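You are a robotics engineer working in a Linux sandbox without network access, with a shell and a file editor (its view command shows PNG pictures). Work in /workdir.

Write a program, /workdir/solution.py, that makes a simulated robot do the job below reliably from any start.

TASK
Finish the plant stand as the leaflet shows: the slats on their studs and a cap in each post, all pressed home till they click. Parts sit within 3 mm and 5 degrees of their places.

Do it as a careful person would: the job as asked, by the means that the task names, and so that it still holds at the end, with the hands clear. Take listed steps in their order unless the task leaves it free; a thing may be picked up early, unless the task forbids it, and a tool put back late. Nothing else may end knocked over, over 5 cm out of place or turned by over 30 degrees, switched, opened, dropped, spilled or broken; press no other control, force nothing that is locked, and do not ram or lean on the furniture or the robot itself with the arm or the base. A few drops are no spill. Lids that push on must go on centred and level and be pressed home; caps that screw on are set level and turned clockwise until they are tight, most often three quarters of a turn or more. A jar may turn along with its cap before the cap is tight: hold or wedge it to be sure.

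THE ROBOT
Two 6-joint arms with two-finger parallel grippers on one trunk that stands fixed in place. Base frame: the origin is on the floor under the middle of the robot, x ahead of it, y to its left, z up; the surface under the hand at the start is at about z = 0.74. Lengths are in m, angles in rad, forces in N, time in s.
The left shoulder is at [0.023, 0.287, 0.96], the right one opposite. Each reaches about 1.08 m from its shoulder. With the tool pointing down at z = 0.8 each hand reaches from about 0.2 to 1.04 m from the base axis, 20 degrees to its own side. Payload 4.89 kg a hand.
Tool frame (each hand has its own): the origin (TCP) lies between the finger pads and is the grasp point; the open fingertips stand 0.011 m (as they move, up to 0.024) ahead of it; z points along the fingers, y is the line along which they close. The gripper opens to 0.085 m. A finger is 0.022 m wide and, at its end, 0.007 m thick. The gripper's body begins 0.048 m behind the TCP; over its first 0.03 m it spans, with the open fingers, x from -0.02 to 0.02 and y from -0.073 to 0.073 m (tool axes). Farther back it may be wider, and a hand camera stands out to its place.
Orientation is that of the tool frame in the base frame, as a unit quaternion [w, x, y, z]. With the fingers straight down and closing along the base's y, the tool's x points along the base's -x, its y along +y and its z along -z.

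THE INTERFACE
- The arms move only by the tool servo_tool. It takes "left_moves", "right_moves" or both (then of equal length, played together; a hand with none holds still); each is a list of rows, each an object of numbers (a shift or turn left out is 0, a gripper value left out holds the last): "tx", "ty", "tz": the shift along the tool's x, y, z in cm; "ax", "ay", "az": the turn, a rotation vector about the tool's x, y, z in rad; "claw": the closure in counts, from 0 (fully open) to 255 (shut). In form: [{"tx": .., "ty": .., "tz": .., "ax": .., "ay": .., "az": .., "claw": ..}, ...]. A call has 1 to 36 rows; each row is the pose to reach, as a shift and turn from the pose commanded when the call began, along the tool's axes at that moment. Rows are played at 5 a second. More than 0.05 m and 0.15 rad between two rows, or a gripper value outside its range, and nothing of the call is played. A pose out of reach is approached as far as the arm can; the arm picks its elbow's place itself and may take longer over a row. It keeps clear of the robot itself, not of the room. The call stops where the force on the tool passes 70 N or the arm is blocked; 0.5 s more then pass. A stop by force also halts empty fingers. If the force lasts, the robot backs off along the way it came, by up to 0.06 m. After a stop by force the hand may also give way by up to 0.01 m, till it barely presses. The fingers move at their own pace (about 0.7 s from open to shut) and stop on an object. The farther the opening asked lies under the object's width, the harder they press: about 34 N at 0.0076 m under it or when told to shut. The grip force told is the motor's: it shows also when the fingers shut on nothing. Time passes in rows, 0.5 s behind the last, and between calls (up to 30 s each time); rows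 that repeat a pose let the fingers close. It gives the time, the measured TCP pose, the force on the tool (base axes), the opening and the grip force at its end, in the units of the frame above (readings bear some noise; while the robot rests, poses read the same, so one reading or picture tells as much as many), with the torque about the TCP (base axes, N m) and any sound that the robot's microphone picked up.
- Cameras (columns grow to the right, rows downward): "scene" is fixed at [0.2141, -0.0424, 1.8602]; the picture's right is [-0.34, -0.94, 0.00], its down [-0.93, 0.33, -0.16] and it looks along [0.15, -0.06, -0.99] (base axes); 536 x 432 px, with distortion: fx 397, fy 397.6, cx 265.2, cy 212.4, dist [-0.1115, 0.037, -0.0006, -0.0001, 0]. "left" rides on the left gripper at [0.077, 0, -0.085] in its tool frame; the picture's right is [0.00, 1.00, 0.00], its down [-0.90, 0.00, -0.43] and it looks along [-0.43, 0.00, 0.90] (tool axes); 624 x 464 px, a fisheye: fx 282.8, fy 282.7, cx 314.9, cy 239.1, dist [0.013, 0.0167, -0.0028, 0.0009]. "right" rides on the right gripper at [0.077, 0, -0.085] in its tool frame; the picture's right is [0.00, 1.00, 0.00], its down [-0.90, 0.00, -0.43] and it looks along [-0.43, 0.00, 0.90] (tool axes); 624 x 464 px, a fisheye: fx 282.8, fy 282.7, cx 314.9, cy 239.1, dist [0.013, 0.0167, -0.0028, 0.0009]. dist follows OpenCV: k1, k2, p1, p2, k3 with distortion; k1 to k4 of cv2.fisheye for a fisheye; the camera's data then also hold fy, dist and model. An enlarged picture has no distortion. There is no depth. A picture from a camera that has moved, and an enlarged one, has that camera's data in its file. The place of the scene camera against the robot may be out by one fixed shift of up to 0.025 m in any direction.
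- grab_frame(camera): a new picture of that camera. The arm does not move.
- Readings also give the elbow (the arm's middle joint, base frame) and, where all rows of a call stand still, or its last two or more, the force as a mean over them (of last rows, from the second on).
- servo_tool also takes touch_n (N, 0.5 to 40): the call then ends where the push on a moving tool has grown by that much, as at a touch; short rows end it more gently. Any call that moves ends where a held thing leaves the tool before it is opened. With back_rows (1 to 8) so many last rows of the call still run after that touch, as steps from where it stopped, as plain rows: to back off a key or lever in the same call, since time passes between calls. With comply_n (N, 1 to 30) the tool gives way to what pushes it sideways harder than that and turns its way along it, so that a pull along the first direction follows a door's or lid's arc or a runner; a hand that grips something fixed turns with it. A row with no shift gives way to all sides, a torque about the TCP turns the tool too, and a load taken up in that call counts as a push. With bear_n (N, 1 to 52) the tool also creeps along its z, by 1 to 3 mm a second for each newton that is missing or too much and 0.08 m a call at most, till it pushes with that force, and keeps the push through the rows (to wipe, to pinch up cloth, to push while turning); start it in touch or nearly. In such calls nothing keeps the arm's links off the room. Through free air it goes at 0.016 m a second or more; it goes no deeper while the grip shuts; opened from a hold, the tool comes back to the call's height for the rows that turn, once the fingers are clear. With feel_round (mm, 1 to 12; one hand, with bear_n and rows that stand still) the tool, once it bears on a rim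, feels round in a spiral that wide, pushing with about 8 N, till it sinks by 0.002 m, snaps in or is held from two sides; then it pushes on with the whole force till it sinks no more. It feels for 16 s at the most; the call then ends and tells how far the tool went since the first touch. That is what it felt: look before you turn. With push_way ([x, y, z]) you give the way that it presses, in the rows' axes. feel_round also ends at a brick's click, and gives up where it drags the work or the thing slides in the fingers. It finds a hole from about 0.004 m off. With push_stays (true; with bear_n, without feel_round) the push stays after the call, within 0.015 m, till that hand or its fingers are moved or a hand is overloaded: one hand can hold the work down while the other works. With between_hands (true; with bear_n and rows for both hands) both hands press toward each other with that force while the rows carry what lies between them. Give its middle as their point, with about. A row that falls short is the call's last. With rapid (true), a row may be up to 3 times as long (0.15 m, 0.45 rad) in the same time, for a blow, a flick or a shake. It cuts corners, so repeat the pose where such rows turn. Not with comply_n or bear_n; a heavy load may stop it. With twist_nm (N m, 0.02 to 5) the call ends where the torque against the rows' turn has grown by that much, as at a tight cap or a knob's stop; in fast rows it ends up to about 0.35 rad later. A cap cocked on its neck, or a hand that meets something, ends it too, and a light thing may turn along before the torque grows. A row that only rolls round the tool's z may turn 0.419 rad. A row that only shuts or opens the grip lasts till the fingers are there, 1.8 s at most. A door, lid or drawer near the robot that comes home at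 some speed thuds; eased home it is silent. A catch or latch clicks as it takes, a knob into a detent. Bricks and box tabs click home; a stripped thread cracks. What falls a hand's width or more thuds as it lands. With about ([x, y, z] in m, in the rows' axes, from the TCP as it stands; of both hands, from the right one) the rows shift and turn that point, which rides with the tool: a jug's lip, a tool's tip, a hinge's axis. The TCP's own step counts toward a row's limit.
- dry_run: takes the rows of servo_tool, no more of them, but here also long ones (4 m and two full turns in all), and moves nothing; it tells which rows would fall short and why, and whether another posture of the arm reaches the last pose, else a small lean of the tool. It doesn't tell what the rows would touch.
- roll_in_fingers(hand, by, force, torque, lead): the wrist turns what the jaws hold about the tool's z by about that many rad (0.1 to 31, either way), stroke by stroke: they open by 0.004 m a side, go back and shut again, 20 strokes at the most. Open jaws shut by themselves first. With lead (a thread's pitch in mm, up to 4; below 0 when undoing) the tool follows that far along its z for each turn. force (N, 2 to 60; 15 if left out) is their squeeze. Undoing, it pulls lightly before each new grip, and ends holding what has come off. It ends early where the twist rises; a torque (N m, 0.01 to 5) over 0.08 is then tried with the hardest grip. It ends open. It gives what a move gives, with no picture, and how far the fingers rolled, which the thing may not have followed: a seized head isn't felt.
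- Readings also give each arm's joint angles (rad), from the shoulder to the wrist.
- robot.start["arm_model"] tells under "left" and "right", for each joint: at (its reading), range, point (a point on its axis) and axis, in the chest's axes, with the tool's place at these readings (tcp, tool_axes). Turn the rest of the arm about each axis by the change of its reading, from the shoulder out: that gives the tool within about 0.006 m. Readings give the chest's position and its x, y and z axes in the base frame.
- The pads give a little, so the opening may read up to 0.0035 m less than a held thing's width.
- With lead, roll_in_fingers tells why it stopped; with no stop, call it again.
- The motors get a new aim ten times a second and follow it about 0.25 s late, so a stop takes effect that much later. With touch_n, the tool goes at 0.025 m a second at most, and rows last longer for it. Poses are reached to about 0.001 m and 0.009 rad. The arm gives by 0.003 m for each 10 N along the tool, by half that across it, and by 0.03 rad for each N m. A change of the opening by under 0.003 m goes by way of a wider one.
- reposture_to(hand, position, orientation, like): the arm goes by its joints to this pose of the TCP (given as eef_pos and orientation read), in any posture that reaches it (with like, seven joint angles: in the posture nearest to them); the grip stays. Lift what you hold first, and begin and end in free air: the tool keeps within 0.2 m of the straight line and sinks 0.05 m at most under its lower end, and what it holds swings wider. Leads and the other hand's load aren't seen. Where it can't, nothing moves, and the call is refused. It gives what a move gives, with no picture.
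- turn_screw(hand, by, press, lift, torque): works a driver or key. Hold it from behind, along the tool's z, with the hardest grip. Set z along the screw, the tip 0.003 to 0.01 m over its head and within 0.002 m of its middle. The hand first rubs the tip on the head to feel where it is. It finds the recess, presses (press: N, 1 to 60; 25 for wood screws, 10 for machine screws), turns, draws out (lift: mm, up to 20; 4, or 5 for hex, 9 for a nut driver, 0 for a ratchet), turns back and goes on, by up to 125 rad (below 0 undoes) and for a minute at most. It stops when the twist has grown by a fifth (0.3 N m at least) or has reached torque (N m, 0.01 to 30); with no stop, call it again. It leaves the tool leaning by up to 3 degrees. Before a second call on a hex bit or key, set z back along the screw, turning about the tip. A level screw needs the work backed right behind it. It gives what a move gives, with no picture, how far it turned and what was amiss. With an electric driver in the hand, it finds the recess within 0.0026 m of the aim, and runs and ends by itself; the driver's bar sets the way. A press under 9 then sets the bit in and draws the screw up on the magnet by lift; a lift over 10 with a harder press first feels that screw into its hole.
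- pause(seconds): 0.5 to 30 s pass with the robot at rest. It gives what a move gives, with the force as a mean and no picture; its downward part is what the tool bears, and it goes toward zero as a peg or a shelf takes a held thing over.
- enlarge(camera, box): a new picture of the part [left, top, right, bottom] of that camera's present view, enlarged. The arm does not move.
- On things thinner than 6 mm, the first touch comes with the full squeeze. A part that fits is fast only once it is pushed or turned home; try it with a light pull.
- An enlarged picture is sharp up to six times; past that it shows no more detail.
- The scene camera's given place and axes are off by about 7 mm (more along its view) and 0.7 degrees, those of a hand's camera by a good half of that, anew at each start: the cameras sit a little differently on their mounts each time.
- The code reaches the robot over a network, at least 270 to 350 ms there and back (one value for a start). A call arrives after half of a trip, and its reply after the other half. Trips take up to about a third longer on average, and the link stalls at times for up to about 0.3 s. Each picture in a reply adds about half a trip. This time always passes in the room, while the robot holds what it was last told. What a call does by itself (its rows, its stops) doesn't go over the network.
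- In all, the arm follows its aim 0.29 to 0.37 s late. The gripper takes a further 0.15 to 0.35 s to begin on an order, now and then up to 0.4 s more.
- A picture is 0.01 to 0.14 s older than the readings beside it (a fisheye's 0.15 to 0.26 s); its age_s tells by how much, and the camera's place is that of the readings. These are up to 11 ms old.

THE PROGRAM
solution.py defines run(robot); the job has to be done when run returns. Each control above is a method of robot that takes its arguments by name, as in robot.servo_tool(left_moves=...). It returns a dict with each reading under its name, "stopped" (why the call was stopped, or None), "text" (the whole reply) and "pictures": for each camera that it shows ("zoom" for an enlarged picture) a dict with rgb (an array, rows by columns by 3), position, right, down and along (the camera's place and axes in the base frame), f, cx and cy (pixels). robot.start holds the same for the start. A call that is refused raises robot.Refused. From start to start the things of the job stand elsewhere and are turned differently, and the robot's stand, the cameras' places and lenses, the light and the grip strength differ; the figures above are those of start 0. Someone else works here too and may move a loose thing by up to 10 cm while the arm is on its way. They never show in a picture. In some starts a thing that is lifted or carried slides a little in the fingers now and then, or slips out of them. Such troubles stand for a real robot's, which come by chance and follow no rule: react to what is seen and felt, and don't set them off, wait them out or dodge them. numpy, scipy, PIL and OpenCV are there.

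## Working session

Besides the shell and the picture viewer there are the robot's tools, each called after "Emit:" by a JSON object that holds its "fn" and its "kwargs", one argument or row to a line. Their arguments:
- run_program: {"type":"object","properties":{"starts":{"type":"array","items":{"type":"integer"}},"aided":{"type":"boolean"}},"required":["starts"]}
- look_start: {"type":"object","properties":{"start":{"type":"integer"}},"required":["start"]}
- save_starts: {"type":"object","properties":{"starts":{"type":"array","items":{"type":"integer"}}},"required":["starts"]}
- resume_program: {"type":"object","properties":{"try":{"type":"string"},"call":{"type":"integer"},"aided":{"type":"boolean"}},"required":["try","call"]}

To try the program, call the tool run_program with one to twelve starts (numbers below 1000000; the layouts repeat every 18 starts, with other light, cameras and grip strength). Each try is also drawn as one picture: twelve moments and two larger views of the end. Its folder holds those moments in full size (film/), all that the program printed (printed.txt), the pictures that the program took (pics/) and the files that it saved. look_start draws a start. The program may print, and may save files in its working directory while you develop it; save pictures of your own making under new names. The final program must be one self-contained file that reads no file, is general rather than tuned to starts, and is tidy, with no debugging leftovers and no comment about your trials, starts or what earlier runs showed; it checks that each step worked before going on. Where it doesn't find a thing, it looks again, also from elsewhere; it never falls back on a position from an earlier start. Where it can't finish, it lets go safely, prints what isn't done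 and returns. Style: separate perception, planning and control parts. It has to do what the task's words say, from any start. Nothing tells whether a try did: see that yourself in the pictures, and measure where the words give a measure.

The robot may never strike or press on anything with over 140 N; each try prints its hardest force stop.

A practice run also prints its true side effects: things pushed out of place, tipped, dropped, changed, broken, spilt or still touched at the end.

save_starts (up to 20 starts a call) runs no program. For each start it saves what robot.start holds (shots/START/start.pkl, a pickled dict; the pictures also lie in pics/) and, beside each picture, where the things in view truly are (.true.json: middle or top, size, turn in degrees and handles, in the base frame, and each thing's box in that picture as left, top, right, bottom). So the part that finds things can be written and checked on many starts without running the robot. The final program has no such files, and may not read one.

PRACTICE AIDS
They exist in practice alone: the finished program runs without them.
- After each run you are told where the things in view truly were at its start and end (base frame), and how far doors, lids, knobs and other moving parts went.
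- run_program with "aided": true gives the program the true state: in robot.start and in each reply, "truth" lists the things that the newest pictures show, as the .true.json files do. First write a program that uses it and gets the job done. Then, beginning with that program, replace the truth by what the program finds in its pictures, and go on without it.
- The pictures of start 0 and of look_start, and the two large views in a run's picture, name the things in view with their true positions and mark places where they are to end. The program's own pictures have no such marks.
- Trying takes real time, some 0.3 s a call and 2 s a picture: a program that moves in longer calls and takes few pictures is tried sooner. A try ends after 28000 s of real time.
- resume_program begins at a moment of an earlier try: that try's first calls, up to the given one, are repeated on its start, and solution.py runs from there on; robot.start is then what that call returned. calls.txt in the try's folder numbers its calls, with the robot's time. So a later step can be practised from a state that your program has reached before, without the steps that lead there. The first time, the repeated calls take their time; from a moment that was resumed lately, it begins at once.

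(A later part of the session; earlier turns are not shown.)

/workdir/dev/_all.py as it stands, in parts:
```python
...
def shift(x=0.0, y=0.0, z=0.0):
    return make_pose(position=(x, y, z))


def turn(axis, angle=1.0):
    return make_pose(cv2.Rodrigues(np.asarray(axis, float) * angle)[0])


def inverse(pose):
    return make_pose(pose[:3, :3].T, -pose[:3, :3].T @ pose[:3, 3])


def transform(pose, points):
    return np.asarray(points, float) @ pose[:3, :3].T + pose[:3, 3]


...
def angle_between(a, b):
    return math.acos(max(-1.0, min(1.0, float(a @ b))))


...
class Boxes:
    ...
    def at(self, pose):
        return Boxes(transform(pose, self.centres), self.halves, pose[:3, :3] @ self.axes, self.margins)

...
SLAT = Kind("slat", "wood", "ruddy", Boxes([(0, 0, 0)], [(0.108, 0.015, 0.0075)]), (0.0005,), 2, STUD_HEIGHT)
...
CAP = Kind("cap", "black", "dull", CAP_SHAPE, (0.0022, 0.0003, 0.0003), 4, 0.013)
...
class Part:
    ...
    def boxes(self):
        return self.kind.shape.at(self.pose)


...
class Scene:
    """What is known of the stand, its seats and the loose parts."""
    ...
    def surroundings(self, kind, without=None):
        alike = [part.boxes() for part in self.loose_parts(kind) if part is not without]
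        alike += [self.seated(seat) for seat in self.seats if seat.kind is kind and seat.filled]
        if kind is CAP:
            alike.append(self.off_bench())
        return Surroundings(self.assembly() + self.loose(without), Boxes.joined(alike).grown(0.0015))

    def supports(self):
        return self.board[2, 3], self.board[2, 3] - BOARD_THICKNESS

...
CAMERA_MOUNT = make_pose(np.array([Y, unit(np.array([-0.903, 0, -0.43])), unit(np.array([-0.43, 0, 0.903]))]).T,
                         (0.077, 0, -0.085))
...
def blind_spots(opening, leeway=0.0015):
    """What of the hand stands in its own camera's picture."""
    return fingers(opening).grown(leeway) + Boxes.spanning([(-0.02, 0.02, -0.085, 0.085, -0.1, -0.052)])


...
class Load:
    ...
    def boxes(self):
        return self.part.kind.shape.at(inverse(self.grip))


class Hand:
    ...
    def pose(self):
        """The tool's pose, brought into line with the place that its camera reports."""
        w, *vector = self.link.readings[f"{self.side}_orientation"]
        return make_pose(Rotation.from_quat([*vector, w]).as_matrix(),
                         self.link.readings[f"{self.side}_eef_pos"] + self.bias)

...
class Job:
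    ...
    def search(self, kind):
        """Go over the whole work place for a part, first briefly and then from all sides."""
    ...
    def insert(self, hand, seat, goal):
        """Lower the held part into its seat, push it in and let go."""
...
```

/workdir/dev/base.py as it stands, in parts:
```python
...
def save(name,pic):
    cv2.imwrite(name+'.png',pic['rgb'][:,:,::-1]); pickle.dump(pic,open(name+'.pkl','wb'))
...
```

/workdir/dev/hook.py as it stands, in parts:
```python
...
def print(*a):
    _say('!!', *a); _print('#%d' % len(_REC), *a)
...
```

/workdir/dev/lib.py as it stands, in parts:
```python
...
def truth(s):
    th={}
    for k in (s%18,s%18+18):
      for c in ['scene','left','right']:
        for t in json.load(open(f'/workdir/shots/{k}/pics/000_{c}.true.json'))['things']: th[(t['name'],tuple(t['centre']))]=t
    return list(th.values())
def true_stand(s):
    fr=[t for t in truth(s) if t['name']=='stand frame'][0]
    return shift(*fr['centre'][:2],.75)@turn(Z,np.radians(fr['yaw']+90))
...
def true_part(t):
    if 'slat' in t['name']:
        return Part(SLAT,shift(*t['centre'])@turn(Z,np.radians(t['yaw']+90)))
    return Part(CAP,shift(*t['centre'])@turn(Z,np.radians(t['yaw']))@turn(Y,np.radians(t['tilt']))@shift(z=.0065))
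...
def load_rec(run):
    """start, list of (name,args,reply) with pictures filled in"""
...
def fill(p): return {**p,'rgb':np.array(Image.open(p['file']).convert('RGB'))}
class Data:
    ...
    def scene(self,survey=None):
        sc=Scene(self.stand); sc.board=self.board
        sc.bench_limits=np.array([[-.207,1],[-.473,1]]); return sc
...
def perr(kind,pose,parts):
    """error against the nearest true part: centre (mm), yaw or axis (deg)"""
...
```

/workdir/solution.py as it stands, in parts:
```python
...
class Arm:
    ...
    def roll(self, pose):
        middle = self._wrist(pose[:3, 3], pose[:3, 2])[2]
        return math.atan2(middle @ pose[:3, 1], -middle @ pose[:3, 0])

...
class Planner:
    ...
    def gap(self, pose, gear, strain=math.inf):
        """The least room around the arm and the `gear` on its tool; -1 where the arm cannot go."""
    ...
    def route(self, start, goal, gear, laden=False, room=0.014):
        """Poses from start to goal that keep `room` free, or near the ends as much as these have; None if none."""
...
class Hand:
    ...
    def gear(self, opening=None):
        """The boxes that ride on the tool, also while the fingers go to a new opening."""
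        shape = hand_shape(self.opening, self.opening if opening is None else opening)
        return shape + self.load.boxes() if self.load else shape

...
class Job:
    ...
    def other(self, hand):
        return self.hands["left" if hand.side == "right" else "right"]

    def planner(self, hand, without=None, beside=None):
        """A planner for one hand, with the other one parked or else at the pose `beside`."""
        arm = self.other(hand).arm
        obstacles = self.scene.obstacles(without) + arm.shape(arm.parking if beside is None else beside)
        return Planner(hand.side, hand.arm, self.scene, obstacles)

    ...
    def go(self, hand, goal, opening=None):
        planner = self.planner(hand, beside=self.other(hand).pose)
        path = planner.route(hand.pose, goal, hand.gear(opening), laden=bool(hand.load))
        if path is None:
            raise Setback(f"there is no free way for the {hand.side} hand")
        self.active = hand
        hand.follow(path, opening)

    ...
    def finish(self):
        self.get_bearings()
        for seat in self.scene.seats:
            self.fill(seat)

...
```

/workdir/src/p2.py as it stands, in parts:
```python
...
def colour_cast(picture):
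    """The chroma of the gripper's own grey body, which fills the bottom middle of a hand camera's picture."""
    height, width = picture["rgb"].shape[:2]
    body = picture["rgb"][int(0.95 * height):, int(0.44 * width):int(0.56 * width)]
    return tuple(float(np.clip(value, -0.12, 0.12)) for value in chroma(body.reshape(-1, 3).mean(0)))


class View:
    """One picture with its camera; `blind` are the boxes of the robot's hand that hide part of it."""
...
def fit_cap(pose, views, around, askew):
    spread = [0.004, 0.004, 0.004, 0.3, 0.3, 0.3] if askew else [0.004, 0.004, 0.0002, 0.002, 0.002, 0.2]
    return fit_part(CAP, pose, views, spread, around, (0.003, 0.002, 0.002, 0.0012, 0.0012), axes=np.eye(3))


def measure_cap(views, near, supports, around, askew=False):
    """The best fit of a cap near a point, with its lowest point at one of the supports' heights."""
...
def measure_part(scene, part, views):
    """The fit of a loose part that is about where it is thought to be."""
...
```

```bash
cd /workdir; cat > dev/b8.py <<'EOF'
from lib import *
import re,_all
def run_info(run):
    start,R=load_rec(run); L=open(f'/workdir/runs/{run}/log.txt').read().splitlines()
    nums=lambda t:np.array([float(x) for x in t.split()])
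    mounts=[nums(re.search(r'mount\[(.*?)\]',l).group(1))/1000 for l in L if ' calibrate ' in l]
    cal={s:(m,colour_cast(fill(start['pictures'][s]))) for s,m in (('left',mounts[1]),('right',mounts[-1]))}
    st=true_stand(int(run.split('start')[1])); b=nums([re.search(r'\[(.*?)\]',l).group(1) for l in L if 'find_board' in l][0])/1000
    return start,R,L,cal,st,st@shift(b[0],b[1])@turn(Z,b[2])
def view_of(R,n,cal):
    name,args,r=R[n-1]; side=args['camera']; p=fill(list(r['pictures'].values())[0]); tool=View(p).reported@inverse(CAMERA_MOUNT)
    w=[x[2][side+'_width'] for x in R[:n] if isinstance(x[2],dict) and side+'_width' in x[2]][-1]
    v=View(p,*cal[side],blind_spots(w).at(tool)); v.truth=r.get('truth',[]); v.tool=tool; v.side=side; v.w=w; return v
def inspections(run):
    start,R,L,cal,st,board=run_info(run); last=None
    for l in L:
        if ' measure_part ' in l and (last is None or last[0]!=l.split()[0]): last=(l.split()[0],l)
        if ' plan_transfer ' not in l: continue
        n=int(l.split()[0][1:]); ns=[]
        for k in range(n,0,-1):
            name,a,r=R[k-1]
            if name=='grab_frame' or 'touch_n' in a or len(ns)==4: break
            if name=='enlarge': ns.append(k)
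        V=[view_of(R,k,cal) for k in ns]
        kind=SLAT if 'slat' in l else CAP; p=np.array([float(x) for x in re.search(r'\[(.*?)\]',last[1]).group(1).split()])/1000
        T={tuple(t['centre']):t for v in V for t in v.truth if 'slat' in t['name'] or 'cap' in t['name']}
        t=min((t for t in T.values() if kind.name in t['name']),key=lambda t:np.linalg.norm(t['centre']-p))
        sc=Scene(st); sc.board=board; sc.bench_limits=np.array([[-.207,1],[-.473,1]])
        for s in sc.seats:
            if s.name in l: break
            s.filled=True
        sc.parts=[true_part(u) for u in T.values() if u is not t and u['centre'][2]<.8]
        yield n,sc,t,true_part(t),V
if __name__=='__main__':
  for run in sys.argv[1:]:
    for n,sc,t,part,V in inspections(run):
        ar=sc.surroundings(part.kind); near=shift(.001,-.001,0)@part.pose; pt=part.boxes().centres.mean(0)
        f=measure_part(sc,Part(part.kind,near),V); _,d,tilt,yaw=perr(part.kind,f.pose,[part])
        extra=''
        if part.kind is CAP:
            a,b=measure_cap(V,pt,sc.supports(),ar),fit_cap(near,V,ar,True); extra='level %.2f/%.2f t%.0f askew %.2f/%.2f t%.0f'%(a.agreement,a.merit,np.degrees(angle_between(a.pose[:3,2],Z)),b.agreement,b.merit,np.degrees(angle_between(b.pose[:3,2],Z)))
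        print(run[4:],n,part.kind.name,len(V),'truetilt',t['tilt'],'ag%.2f'%f.agreement,d.round(1),'tilt%.1f'%np.degrees(angle_between(f.pose[:3,2],Z)),'yaw%.1f'%yaw,extra)
EOF
python3 dev/b8.py 012_start5 012_start6 > /tmp/o1 & python3 dev/b8.py 012_start16 012_start17 > /tmp/o2; wait; cat /tmp/o1 /tmp/o2
```

```text
start5 62 slat 2 truetilt 0 ag0.92 [0.1 0.5 0.7] tilt0.3 yaw0.3 
start5 88 slat 2 truetilt 0 ag0.87 [0.1 0.4 0.6] tilt0.2 yaw0.2 
start5 114 slat 2 truetilt 0 ag0.88 [-0.   0.4  0.8] tilt0.1 yaw0.1 
start5 142 slat 2 truetilt 0 ag0.91 [-0.6 -0.5 -0.3] tilt0.6 yaw0.6 
start5 171 slat 2 truetilt 0 ag0.76 [-0.6 -0.6  0. ] tilt0.8 yaw0.8 
start5 198 slat 2 truetilt 0 ag0.90 [-0.4 -0.3 -0.1] tilt0.2 yaw0.2 
start5 227 cap 2 truetilt 0 ag0.86 [-0.   0.4 -0. ] tilt0.0 yaw0.1 level 0.86/0.79 t0 askew 0.85/0.79 t0
start5 258 cap 2 truetilt 0 ag0.93 [ 0.1  0.3 -0. ] tilt0.0 yaw0.2 level 0.93/0.80 t0 askew 0.92/0.80 t4
start5 286 cap 2 truetilt 0 ag0.80 [ 0.4  0.3 -0.1] tilt0.0 yaw0.4 level 0.80/0.74 t0 askew 0.79/0.74 t1
start5 321 cap 3 truetilt 77 ag0.72 [-0.8 -0.7 -0.3] tilt77.0 yaw0.0 level 0.72/0.60 t77 askew 0.47/0.37 t87
start5 340 cap 2 truetilt 77 ag0.78 [ 0.3  0.5 -0.2] tilt77.0 yaw0.0 level 0.78/0.67 t77 askew 0.54/0.43 t84
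start5 357 cap 2 truetilt 0 ag0.90 [ 0.7 -0.   0.1] tilt0.0 yaw0.1 level 0.90/0.82 t0 askew 0.90/0.83 t1
start5 394 cap 2 truetilt 180 ag0.84 [-0.7 -0.5 -0.1] tilt180.0 yaw0.0 level 0.84/0.73 t180 askew 0.84/0.75 t177
start5 420 cap 4 truetilt 77 ag0.54 [-0.3 -0.3 -0.4] tilt77.0 yaw0.0 level 0.54/0.45 t77 askew 0.62/0.52 t73
start5 448 cap 4 truetilt 77 ag0.83 [-0.8 -0.2 -0.7] tilt77.0 yaw0.0 level 0.83/0.70 t77 askew 0.47/0.38 t91
start5 462 cap 2 truetilt 77 ag0.83 [-0.2 -0.8 -0.4] tilt77.0 yaw0.0 level 0.83/0.67 t77 askew 0.54/0.45 t89
start5 477 cap 2 truetilt 0 ag0.84 [-1.  -0.2 -0.2] tilt0.0 yaw0.6 level 0.84/0.72 t0 askew 0.88/0.73 t12
start5 504 cap 2 truetilt 77 ag0.86 [-0.5 -0.3 -0.4] tilt77.0 yaw0.0 level 0.86/0.73 t77 askew 0.90/0.80 t79
start5 524 cap 2 truetilt 180 ag1.00 [-0.8 -0.2 -0.2] tilt180.0 yaw0.0 level 1.00/0.90 t180 askew 1.00/0.91 t179
start5 542 cap 2 truetilt 77 ag0.98 [-0.7 -0.9 -0.4] tilt77.0 yaw0.0 level 0.98/0.80 t77 askew 0.93/0.79 t79
start5 562 cap 3 truetilt 0 ag0.81 [-0.6 -0.2 -0.3] tilt0.0 yaw0.1 level 0.81/0.70 t0 askew 0.81/0.72 t1
start6 58 slat 2 truetilt 0 ag0.99 [-0.7 -0.   0.6] tilt0.1 yaw0.1 
start6 85 slat 2 truetilt 0 ag0.96 [-0.1  0.2  0.5] tilt3.0 yaw3.0 
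start6 129 slat 2 truetilt 0 ag0.91 [-0.8 -0.   0.6] tilt0.3 yaw0.3 
start6 171 slat 2 truetilt 0 ag0.87 [-0.8 -1.2 -0.2] tilt0.7 yaw0.7 
start6 192 slat 2 truetilt 0 ag0.91 [-1.  -0.8 -0.2] tilt0.5 yaw0.7 
start6 220 slat 2 truetilt 0 ag0.90 [-0.7 -1.  -0.3] tilt0.3 yaw0.3 
start6 246 slat 2 truetilt 13 ag0.98 [-0.5 -0.6 -0.3] tilt13.1 yaw13.1 
start6 277 cap 2 truetilt 0 ag0.81 [-0.6 -0.  -0. ] tilt0.0 yaw0.6 level 0.81/0.75 t0 askew 0.82/0.77 t2
start6 315 cap 2 truetilt 77 ag0.96 [-0.   0.5 -0.1] tilt77.0 yaw0.0 level 0.95/0.80 t77 askew 0.69/0.62 t96
start6 332 cap 2 truetilt 0 ag0.85 [-0.   0.2  0.2] tilt0.0 yaw0.4 level 0.85/0.78 t0 askew 0.84/0.77 t1
start6 356 cap 2 truetilt 0 ag0.97 [-0.2 -2.3 -4.5] tilt3.2 yaw3.4 level 0.74/0.67 t0 askew 0.97/0.86 t3
start6 399 cap 2 truetilt 0 ag0.81 [-0.7  0.2  0.2] tilt0.0 yaw0.1 level 0.81/0.74 t0 askew 0.79/0.73 t2
start6 431 cap 2 truetilt 0 ag0.94 [-0.1  0.2  0.1] tilt0.0 yaw0.2 level 0.94/0.83 t0 askew 0.95/0.85 t1
start6 461 cap 2 truetilt 0 ag0.74 [-1.1 -0.1 -0.2] tilt0.0 yaw0.2 level 0.74/0.65 t0 askew 0.68/0.58 t14
start6 487 cap 2 truetilt 0 ag1.00 [-1.1 -1.  -0.1] tilt0.0 yaw0.6 level 1.00/0.89 t0 askew 1.00/0.90 t1
start16 63 slat 2 truetilt 0 ag0.85 [ 0.1 -0.1  0.6] tilt0.2 yaw0.2 
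start16 88 slat 2 truetilt 0 ag0.98 [0.2 0.  1. ] tilt0.2 yaw0.3 
start16 113 slat 2 truetilt 0 ag0.90 [ 0.2 -0.2  0.5] tilt0.3 yaw0.3 
start16 149 slat 2 truetilt 0 ag0.88 [ 0.9  0.7 -0.3] tilt0.2 yaw0.3 
start16 177 slat 2 truetilt 0 ag0.91 [ 1.   0.7 -0.2] tilt0.5 yaw0.5 
start16 203 slat 2 truetilt 0 ag0.92 [ 1.   0.7 -0.2] tilt0.7 yaw0.7 
start16 243 cap 2 truetilt 0 ag0.88 [0.2 0.1 0.1] tilt0.0 yaw0.1 level 0.88/0.76 t0 askew 0.88/0.76 t2
start16 286 cap 4 truetilt 77 ag0.61 [-0.5 -0.2 -0. ] tilt77.0 yaw0.0 level 0.61/0.53 t77 askew 0.61/0.53 t77
start16 311 cap 3 truetilt 77 ag0.89 [-0.2 -0.3 -0.1] tilt77.0 yaw0.0 level 0.89/0.77 t77 askew 0.89/0.78 t78
start16 334 cap 3 truetilt 0 ag0.90 [ 0.  -0.1  0.3] tilt0.0 yaw0.1 level 0.89/0.79 t0 askew 0.94/0.84 t3
start16 360 cap 2 truetilt 0 ag0.91 [ 0.1 -0.1  0.1] tilt0.0 yaw0.2 level 0.91/0.83 t0 askew 0.91/0.84 t1
start16 406 cap 4 truetilt 77 ag0.65 [ 0.4  0.3 -0.4] tilt77.0 yaw0.0 level 0.65/0.53 t77 askew 0.43/0.34 t89
start16 423 cap 2 truetilt 0 ag0.96 [ 1.2  1.2 -0.3] tilt0.0 yaw0.3 level 0.96/0.83 t0 askew 0.95/0.88 t1
start16 452 cap 2 truetilt 0 ag0.63 [ 0.9  1.2 -0.1] tilt0.0 yaw1.4 level 0.63/0.55 t0 askew 0.64/0.57 t2
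start16 480 cap 2 truetilt 0 ag0.99 [ 0.9  0.7 -0.2] tilt0.0 yaw0.8 level 0.99/0.85 t0 askew 1.00/0.87 t0
start17 62 slat 2 truetilt 0 ag0.79 [ 0.4 -0.2  0.7] tilt0.5 yaw0.5 
start17 68 slat 2 truetilt 0 ag0.86 [ 0.4 -0.2  0.5] tilt0.7 yaw0.8 
start17 92 slat 2 truetilt 0 ag0.89 [0.1 0.1 0.3] tilt0.3 yaw0.3 
start17 114 slat 2 truetilt 0 ag0.85 [0.4 0.4 0.5] tilt0.9 yaw1.0 
start17 181 slat 2 truetilt 0 ag0.87 [ 0.2  0.6 -0.1] tilt0.7 yaw0.7 
start17 223 slat 2 truetilt 0 ag0.96 [0.3 1.  0.1] tilt0.6 yaw0.7 
start17 255 slat 2 truetilt 0 ag0.81 [0.2 0.9 0.2] tilt1.9 yaw1.9 
start17 299 slat 2 truetilt 0 ag0.88 [-0.  -0.3  0.1] tilt0.6 yaw0.6 
start17 326 slat 2 truetilt 0 ag0.88 [ 0.  -0.6  0.5] tilt0.8 yaw0.8 
start17 361 slat 2 truetilt 0 ag0.93 [ 0.3 -0.1  0.6] tilt0.3 yaw0.4 
start17 406 slat 2 truetilt 0 ag0.87 [0.5 1.1 0.1] tilt0.7 yaw0.7 
start17 435 slat 2 truetilt 0 ag0.85 [0.5 0.6 0.1] tilt0.4 yaw0.4 
start17 480 cap 4 truetilt 77 ag0.55 [ 0.3  0.3 -0.3] tilt77.0 yaw0.0 level 0.55/0.49 t77 askew 0.33/0.27 t76
start17 509 cap 4 truetilt 77 ag0.82 [-0.2 -0.1 -0.3] tilt77.0 yaw0.0 level 0.82/0.72 t77 askew 0.44/0.37 t83
start17 528 cap 2 truetilt 0 ag0.83 [-0.1 -0.3 -0.1] tilt0.0 yaw0.2 level 0.83/0.74 t0 askew 0.90/0.76 t12
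start17 601 cap 2 truetilt 77 ag0.77 [-0.1 -0.4 -0.2] tilt77.0 yaw0.0 level 0.77/0.68 t77 askew 0.48/0.39 t80
start17 622 cap 4 truetilt 77 ag0.74 [ 0.4 -0.1 -0.5] tilt77.0 yaw0.0 level 0.74/0.62 t77 askew 0.41/0.34 t79
start17 629 cap 4 truetilt 77 ag0.85 [ 0.3 -0.  -0.3] tilt77.0 yaw0.0 level 0.84/0.73 t77 askew 0.42/0.34 t80
start17 651 cap 2 truetilt 0 ag0.90 [ 0.7 -0.3  0.1] tilt0.0 yaw0.1 level 0.90/0.75 t0 askew 0.97/0.79 t3
start17 695 cap 4 truetilt 0 ag0.63 [ 0.2  1.1 -0.1] tilt0.0 yaw0.2 level 0.63/0.55 t0 askew 0.66/0.57 t10
```

```bash
cd /workdir; cat > /tmp/t.py <<'EOF'
import sys; sys.path.insert(0,'/workdir/dev')
from lib import *
for s in range(18):
    st=true_stand(s); T=truth(s); seen=set()
    line=[]
    for t in T:
        if 'slat' in t['name'] or 'cap' in t['name'] or t['name'] in seen or 'frame' in t['name']: continue
        seen.add(t['name'])
        line.append('%s %s sz%s y%.0f t%s'%(t['name'],(transform(inverse(st),t['centre'])*1000).round(0),(np.array(t['size'])*1000).round(0),(t['yaw']-np.degrees(np.arctan2(st[1,0],st[0,0]))+180)%360-180,t.get('tilt')))
    print(s,(st[:2,3]*1000).round(),'%.0f'%np.degrees(np.arctan2(st[1,0],st[0,0])),' | '.join(line))
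EOF
python3 /tmp/t.py | cut -c1-420
```

```text
0 [480. -10.] 0 stand leaflet [293. 103. 123.] sz[420. 193. 265.] y-79 t0 | stand parts board [-25.   0.  -5.] sz[820. 330.  10.] y-90 t0
1 [830. -10.] 0 stand parts board [-25.   0.  -5.] sz[820. 330.  10.] y-90 t0
2 [530. -10.] 0 stand parts board [-25.   0.  -5.] sz[820. 330.  10.] y-90 t0 | stand leaflet [296. -40. 123.] sz[420. 193. 265.] y-81 t0 | red tape gun [-16. 574.  19.] sz[307. 125.  58.] y10 t0
3 [630.  90.] 0 stand parts board [-25.   0.  -5.] sz[820. 330.  10.] y-90 t0 | stand leaflet [303.  35. 123.] sz[420. 193. 265.] y-77 t0
4 [480. -10.] 0 red tape gun [-16. 574.  19.] sz[307. 125.  58.] y10 t0 | stand leaflet [317.   6. 123.] sz[420. 193. 265.] y-99 t0 | stand parts board [-25.   0.  -5.] sz[820. 330.  10.] y-90 t0
5 [480. -10.] 0 stand leaflet [294. -27. 123.] sz[420. 193. 265.] y-97 t0 | stand parts board [-25.   0.  -5.] sz[820. 330.  10.] y-90 t0
6 [721. -99.] -45 stand leaflet [ 296. -105.  123.] sz[420. 193. 265.] y-96 t0 | stand parts board [-25.   1.  -5.] sz[820. 330.  10.] y-90 t0
7 [430.  40.] 0 stand leaflet [292.  50. 123.] sz[420. 193. 265.] y-96 t0 | stand parts board [-25.   0.  -5.] sz[820. 330.  10.] y-90 t0 | red tape gun [-16. 574.  19.] sz[307. 125.  58.] y10 t0
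8 [530. -10.] 0 red tape gun [-16. 574.  19.] sz[307. 125.  58.] y10 t0 | stand leaflet [297.   2. 123.] sz[420. 193. 265.] y-88 t0 | stand parts board [-25.   0.  -5.] sz[820. 330.  10.] y-90 t0
9 [ 530. -110.] 0 stand parts board [-25.   0.  -5.] sz[820. 330.  10.] y-90 t0 | stand leaflet [282. -67. 123.] sz[420. 193. 265.] y-95 t0
10 [530. -10.] 0 red tape gun [-16. 574.  19.] sz[307. 125.  58.] y10 t0 | stand parts board [-25.   0.  -5.] sz[820. 330.  10.] y-90 t0 | stand leaflet [291.  17. 123.] sz[420. 193. 265.] y-101 t0
11 [721. -99.] -45 stand parts board [-25.   1.  -5.] sz[820. 330.  10.] y-90 t0 | stand leaflet [271.  45. 123.] sz[420. 193. 265.] y-88 t0
12 [480.  40.] 0 stand leaflet [ 299. -115.  123.] sz[420. 193. 265.] y-96 t0 | stand parts board [-25.   0.  -5.] sz[820. 330.  10.] y-90 t0
13 [530. -10.] 0 stand leaflet [286. -89. 123.] sz[420. 193. 265.] y-82 t0 | stand parts board [-25.   0.  -5.] sz[820. 330.  10.] y-90 t0 | red tape gun [-16. 574.  19.] sz[307. 125.  58.] y10 t0
14 [530.  90.] 0 stand parts board [-25.   0.  -5.] sz[820. 330.  10.] y-90 t0 | stand leaflet [302. -75. 123.] sz[420. 193. 265.] y-83 t0 | red tape gun [-16. 574.  19.] sz[307. 125.  58.] y10 t0
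15 [880.  40.] 0 
16 [430. -10.] 0 stand leaflet [303.   3. 123.] sz[420. 193. 265.] y-87 t0 | red tape gun [-16. 574.  19.] sz[307. 125.  58.] y10 t0 | stand parts board [-25.   0.  -5.] sz[820. 330.  10.] y-90 t0
17 [480.  40.] 0 stand leaflet [288.  21. 123.] sz[420. 193. 265.] y-84 t0 | stand parts board [-25.   0.  -5.] sz[820. 330.  10.] y-90 t0
```

```bash
cd /workdir; ls runs/012_start6; python3 - <<'EOF'
from PIL import Image
a=[Image.open(f'/workdir/shots/{s}/pics/000_scene.png').convert('RGB').resize((804,648)) for s in (5,6)]
import glob
print(glob.glob('/workdir/runs/012_start6/film/*'))
W=Image.new('RGB',(1608,648)); W.paste(a[0],(0,0)); W.paste(a[1],(804,0)); W.save('/tmp/a.png')
EOF
```

```text
calls.txt
film
film.png
log.txt
pics
printed.txt
rec.pkl
snaps.pkl
solution.py
['/workdir/runs/012_start6/film/06_426s.png', '/workdir/runs/012_start6/film/11_1221s.png', '/workdir/runs/012_start6/film/08_777s.png', '/workdir/runs/012_start6/film/10_1069s.png', '/workdir/runs/012_start6/film/07_594s.png', '/workdir/runs/012_start6/film/05_276s.png', '/workdir/runs/012_start6/film/00_0s.png', '/workdir/runs/012_start6/film/02_82s.png', '/workdir/runs/012_start6/film/03_121s.png', '/workdir/runs/012_start6/film/04_195s.png', '/workdir/runs/012_start6/film/09_911s.png', '/workdir/runs/012_start6/film/01_43s.png']
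```

View /tmp/a.png

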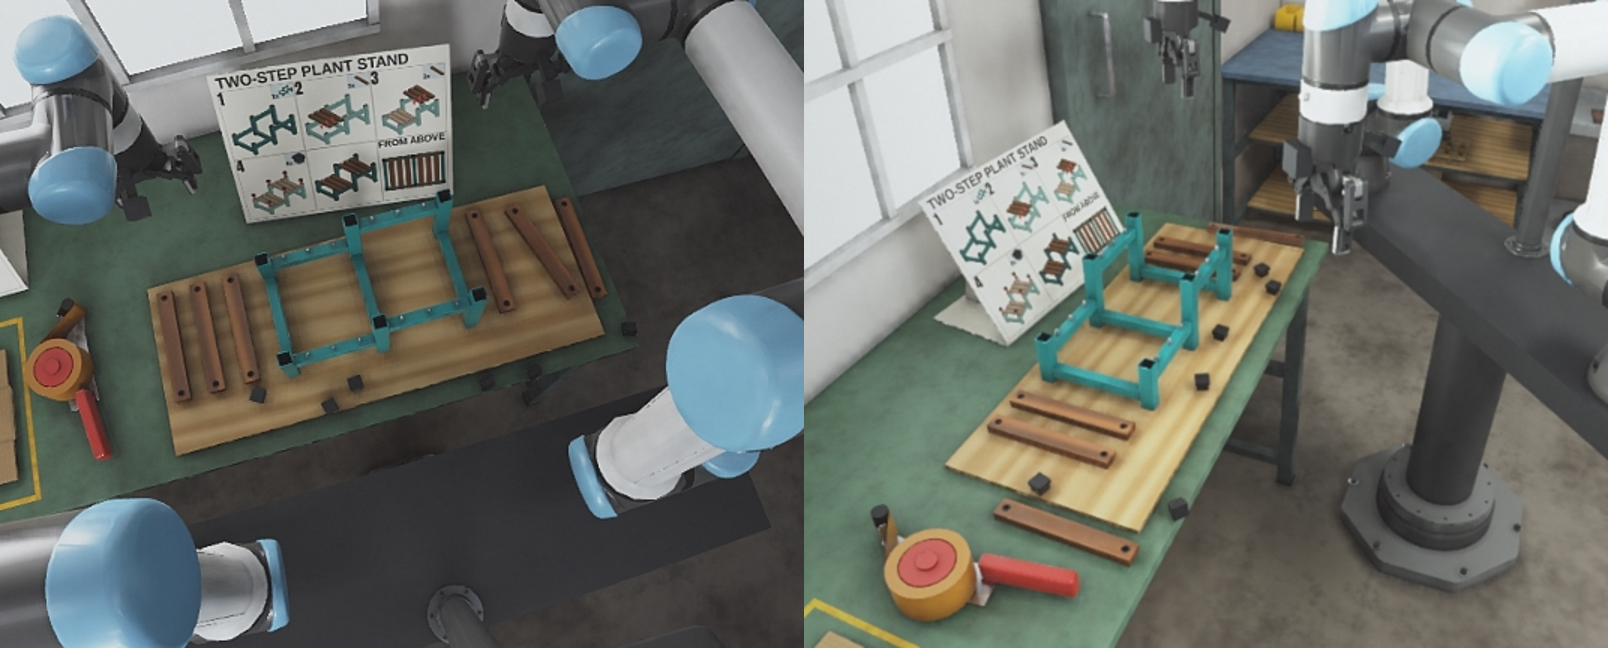

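```bash
cd /workdir; ls dev; grep -l "class Replay" dev/*.py | head; cat $(grep -l "class Replay" dev/*.py | head -1) | head -50; grep -v measure_part runs/012_start5/log.txt | cut -c1-170 | tail -32
```

```text
_all.py
b1.py
b2.py
b3.py
b4.py
b5.py
b6.py
b7.py
b8.py
ba1.py
ba2.py
base.py
build.sh
c1.py
c2.py
c3.py
col.py
collect.py
e1.py
e2.py
e3.py
e4.py
h2.py
h3.py
h4.py
h5.py
h6.py
h7.py
held.py
hook.py
l.py
lib.py
pp.py
t1.py
t2.py
t3.py
t4.py
t5.py
t6.py
t7.py
t8.py
t9.py
tile.py
#519 admit cap [ 367.4 -385.1  754. ] ag0.88 True err[-0.6 -0.1 -0.5] yaw-139/-139 tilt180/180 
#519 update_parts 0 slats 1 caps 
#524 update_parts 0 slats 1 caps 
#524 plan_transfer === cap 6 right stage[ 515.5 -290.3] lean54/49 open47 cost3.57 (4s)
#528 feel   F5 left-0.3 off[-0.7 -0.9  1.1] f[ 0.9 -0.6 -0.3] 
#529 set_opening   0.0 -> 24.5 f[0.2 0.2 0.8] 
#530 feel   F8 left0.7 off[ 0.4 -0.2 -0.7] f[-0.2  0.4 -0.9] 
#534 feel   F3 left3.1 off[ 0.5 -0.1  3.1] f[-0.1  0.4  1.3] 
#535 set_opening   35.3 -> 36.0 f[0.3 0.2 0.5] 
#542 admit cap [ 680.2 -231.3  752.9] ag0.55 True err[165.3  57.7 -10.6] yaw109/90 tilt77/77 
#542 update_parts 0 slats 2 caps 
#542 plan_transfer === cap 6 right stage[ 395.5 -290.3] lean23/54 open47 cost2.94 
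#547 feel   F5 left1.0 off[-0.7 -0.7  1.4] f[ 0.  -0.1 -0.1] 
#548 set_opening   0.0 -> 25.4 f[-1.4  0.1  0.6] 
#549 feel   F8 left0.5 off[-0.6  0.4 -0.5] f[ 0.  -1.  -0.1] 
#553 feel   F3 left1.6 off[1.1 1.1 1.6] f[ 0.3 -0.4  0.1] 
#554 set_opening   36.2 -> 37.0 f[ 0.3 -0.1  0.1] 
#562 update_parts 0 slats 2 caps 
#562 plan_transfer === cap 6 right seat lean0/0 open47 cost0.37 
#568 feel   F5 left-0.2 off[ 0.6 -0.5 -0.2] f[-0.3 -0.4  0.3] 
#569 set_opening   0.0 -> 25.3 f[ 0.1 -0.2  0.3] 
#570 feel   F8 left1.0 off[-1.1  0.  -1. ] f[-0.2 -1.1  0.3] 
#572 measure_held ag0.47/0.00 n32 d[ -0.6   0.2   0.3  -0.1 -27.3   0. ] err[-0.2  0.6 -1.3] yaw-0/91 tilt1/1 
#572 relocate n1 moved[-0.2 -0.4  0.5] err[-0.6 -0.4  0.2] yaw-0/-90 tilt0/0
#577 settle   off[-0.4 -0.2 -0.3 -2.9 -0.5 -0.1] bias[-0.4 -0.2 -0.8] 
#578 feel   F5 left0.9 off[ 0.1 -0.1  0.9] f[0.5 2.7 2.1] 
      #579 1534.3 ['heard: snap']
#579 feel   F16 left5.6 off[-0.1 -0.1  5.6] f[ 0.  -0.2  0. ] 
#580 set_opening   28.9 -> 29.2 f[-0.3 -1.6  0.3] 
#584 feel   F5 left0.6 off[-0.2 -0.6  0.6] f[ 0.1 -0.5 -0.3] 
#585 feel   F20 left17.3 off[ 0.9  1.  17.3] f[0.6 0.7 0.6] 
!! All slats and caps have clicked home.
```

```bash
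cd /workdir; grep -v measure_part runs/012_start5/log.txt | cut -c1-170 | grep -A12 '^#504 plan'; cat > dev/replay.py <<'EOF'
from lib import load_rec, fill, np, sys, pickle
import types,copy,time
class Stop(BaseException): pass
class Replay:
    class Refused(Exception): pass
    def __init__(self,run,upto):
        self.start,self.R=load_rec(run); self.start['pictures']={k:fill(p) for k,p in self.start['pictures'].items()}; self.i=0; self.upto=upto
    def __getattr__(self,name):
        def f(**a):
            if self.i>=min(self.upto,len(self.R)): raise Stop()
            n,args,r=self.R[self.i]; self.i+=1
            assert n==name,(self.i,n,name)
            if isinstance(r,str): raise self.Refused(r)
            r=dict(r)
            if r.get('pictures'): r['pictures']={k:fill(p) for k,p in r['pictures'].items()}
            return r
        return f
def replay(run,upto,patch=None):
    """run the stored program on the recorded replies; gives (module, job)"""
    m=types.ModuleType('sol'); sys.modules['sol']=m
    exec(compile(open(f'/workdir/runs/{run}/solution.py').read(),'sol','exec'),m.__dict__)
    if patch: patch(m)
    job=m.Job(Replay(run,upto))
    try: job.finish()
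    except Stop: pass
    return m,job
EOF
cat > dev/r1.py <<'EOF'
from replay import *
run,upto=sys.argv[1],int(sys.argv[2])
def patch(m):
    go=m.Job.go
    def g(self,hand,goal,opening=None):
        try: return go(self,hand,goal,opening)
        except m.Setback as e:
            if 'free way' not in str(e): raise
            P=self.planner(hand,beside=self.other(hand).pose); gear=hand.gear(opening)
            print('call',len(m._REC),e,'start',hand.pose[:3,3]*1000,'gap %.1f'%(1000*P.gap(hand.pose,gear)),'goal',goal[:3,3]*1000,'gap %.1f'%(1000*P.gap(goal,gear)),'rolls',hand.arm.roll(hand.pose),hand.arm.roll(goal),'other',self.other(hand).pose[:3,3]*1000)
            for room in (.014,.01,.005,.002): print('  ',room,P.route(hand.pose,goal,gear,room=room) is not None)
            print('  up',[round(1000*P.gap(m.shift(z=z)@hand.pose,gear),1) for z in np.arange(0,.2,.02)])
            print('  up goal',[round(1000*P.gap(m.shift(z=z)@goal,gear),1) for z in np.arange(0,.2,.02)])
            print('  via parking',P.route(hand.pose,hand.arm.parking,gear) is not None,P.route(hand.arm.parking,goal,gear) is not None)
            print('  parts',[(p.kind.name,(p.pose[:3,3]*1000).round(),round(p.agreement,2)) for p in self.scene.parts])
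            raise
    m.Job.go=g
replay(run,upto,patch)
EOF
(timeout 570 python3 dev/r1.py 012_start5 432 > /tmp/o1 2>&1 &  timeout 570 python3 dev/r1.py 012_start17 628 > /tmp/o2 2>&1; wait); cat /tmp/o1 /tmp/o2
```

```text
#504 plan_transfer === cap 6 right stage[ 395.5 -290.3] lean23/54 open47 cost2.18 
#507 feel   F5 left-0.2 off[-0.2 -0.6 -0. ] f[-0.7  0.5 -0.2] 
#508 set_opening   0.0 -> 24.8 f[-0.1 -0.8  0.6] 
#509 feel   F8 left-0.1 off[-0.3  0.   0.1] f[-0.1  0.1 -0.6] 
      #511 1349.8 ['stopped in row 10 (right hand): the held thing left the tool; the commanded pose is now the measured one']
!! cap 6: the cap has left the fingers
#519 admit cap [ 367.4 -385.1  754. ] ag0.88 True err[-0.6 -0.1 -0.5] yaw-139/-139 tilt180/180 
#519 update_parts 0 slats 1 caps 
#524 update_parts 0 slats 1 caps 
#524 plan_transfer === cap 6 right stage[ 515.5 -290.3] lean54/49 open47 cost3.57 (4s)
#528 feel   F5 left-0.3 off[-0.7 -0.9  1.1] f[ 0.9 -0.6 -0.3] 
#529 set_opening   0.0 -> 24.5 f[0.2 0.2 0.8] 
#530 feel   F8 left0.7 off[ 0.4 -0.2 -0.7] f[-0.2  0.4 -0.9] 
call 401 there is no free way for the right hand start [ 304. -476.  794.] gap -20.7 goal [ 355.5 -393.7  805.1] gap -33.4 rolls -0.16153914601248137 -2.6622501617063468 other [ 499.3  480.4 1199.6]
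   0.014 False
   0.01 False
   0.005 False
   0.002 False
  up [-20.7, -0.8, 15.1, 27.8, 30.0, 30.0, 30.0, 30.0, 30.0, 30.0]
  up goal [-33.4, -13.8, 6.2, 26.2, 30.0, 30.0, 30.0, 30.0, 30.0, 30.0]
  via parking True False
  parts [('cap', array([ 254., -265.,  753.]), 0.0)]
#401 cap 5: there is no free way for the right hand
#402 there is no place to lay the cap down
call 429 there is no free way for the left hand start [ 252.9 -264.5  803.3] gap 1.8 goal [ 478.5 -290.3  813.1] gap 29.0 rolls 1.805197459092251 -0.8999084161349482 other [ 499.9 -481.5 1200. ]
   0.014 False
   0.01 False
   0.005 False
   0.002 True
  up [1.8, -0.2, -0.2, -0.2, -0.2, -0.2, -0.2, 6.8, 26.7, 29.6]
  up goal [29.0, 30.0, 30.0, 30.0, 30.0, 30.0, 30.0, 30.0, 30.0, 30.0]
  via parking False True
  parts [('cap', array([ 555., -291.,  763.]), np.float64(0.81))]
#429 cap 5: there is no free way for the left hand
#64 low slat 1: the slat is no longer where it was
#104 low slat 2: the stand's posts are not to be seen
#170 low slat 2: the stand's posts are not to be seen
#212 low slat 2: the seat of low slat 2 cannot be made out
#242 low slat 2: the stand's posts are not to be seen
#287 low slat 2: the stand's posts are not to be seen
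call 623 there is no free way for the right hand start [ 502.8 -480.  1203.7] gap 30.0 goal [375.2 320.7 829.1] gap 4.4 rolls 0.0002926115282024852 1.1052433821841474 other [ 501.   478.3 1198.4]
   0.014 False
   0.01 False
   0.005 True
   0.002 True
  up [30.0, 30.0, 30.0, 30.0, 30.0, 30.0, 30.0, 30.0, 30.0, 30.0]
  up goal [4.4, 4.4, 16.9, 30.0, 30.0, 30.0, 30.0, 30.0, 30.0, 30.0]
  via parking True False
  parts [('cap', array([ 440., -400.,  757.]), np.float64(0.69)), ('cap', array([318., -29., 767.]), 0.0), ('cap', array([ 541., -406.,  757.]), np.float64(0.78)), ('cap', array([ 297., -270.,  767.]), 0.0), ('cap', array([677., 130., 767.]), 0.0), ('cap', array([655., 222., 767.]), 0.0), ('cap', array([397., 320., 763.]), np.float64(0.68))]
#623 cap 2: there is no free way for the right hand
```

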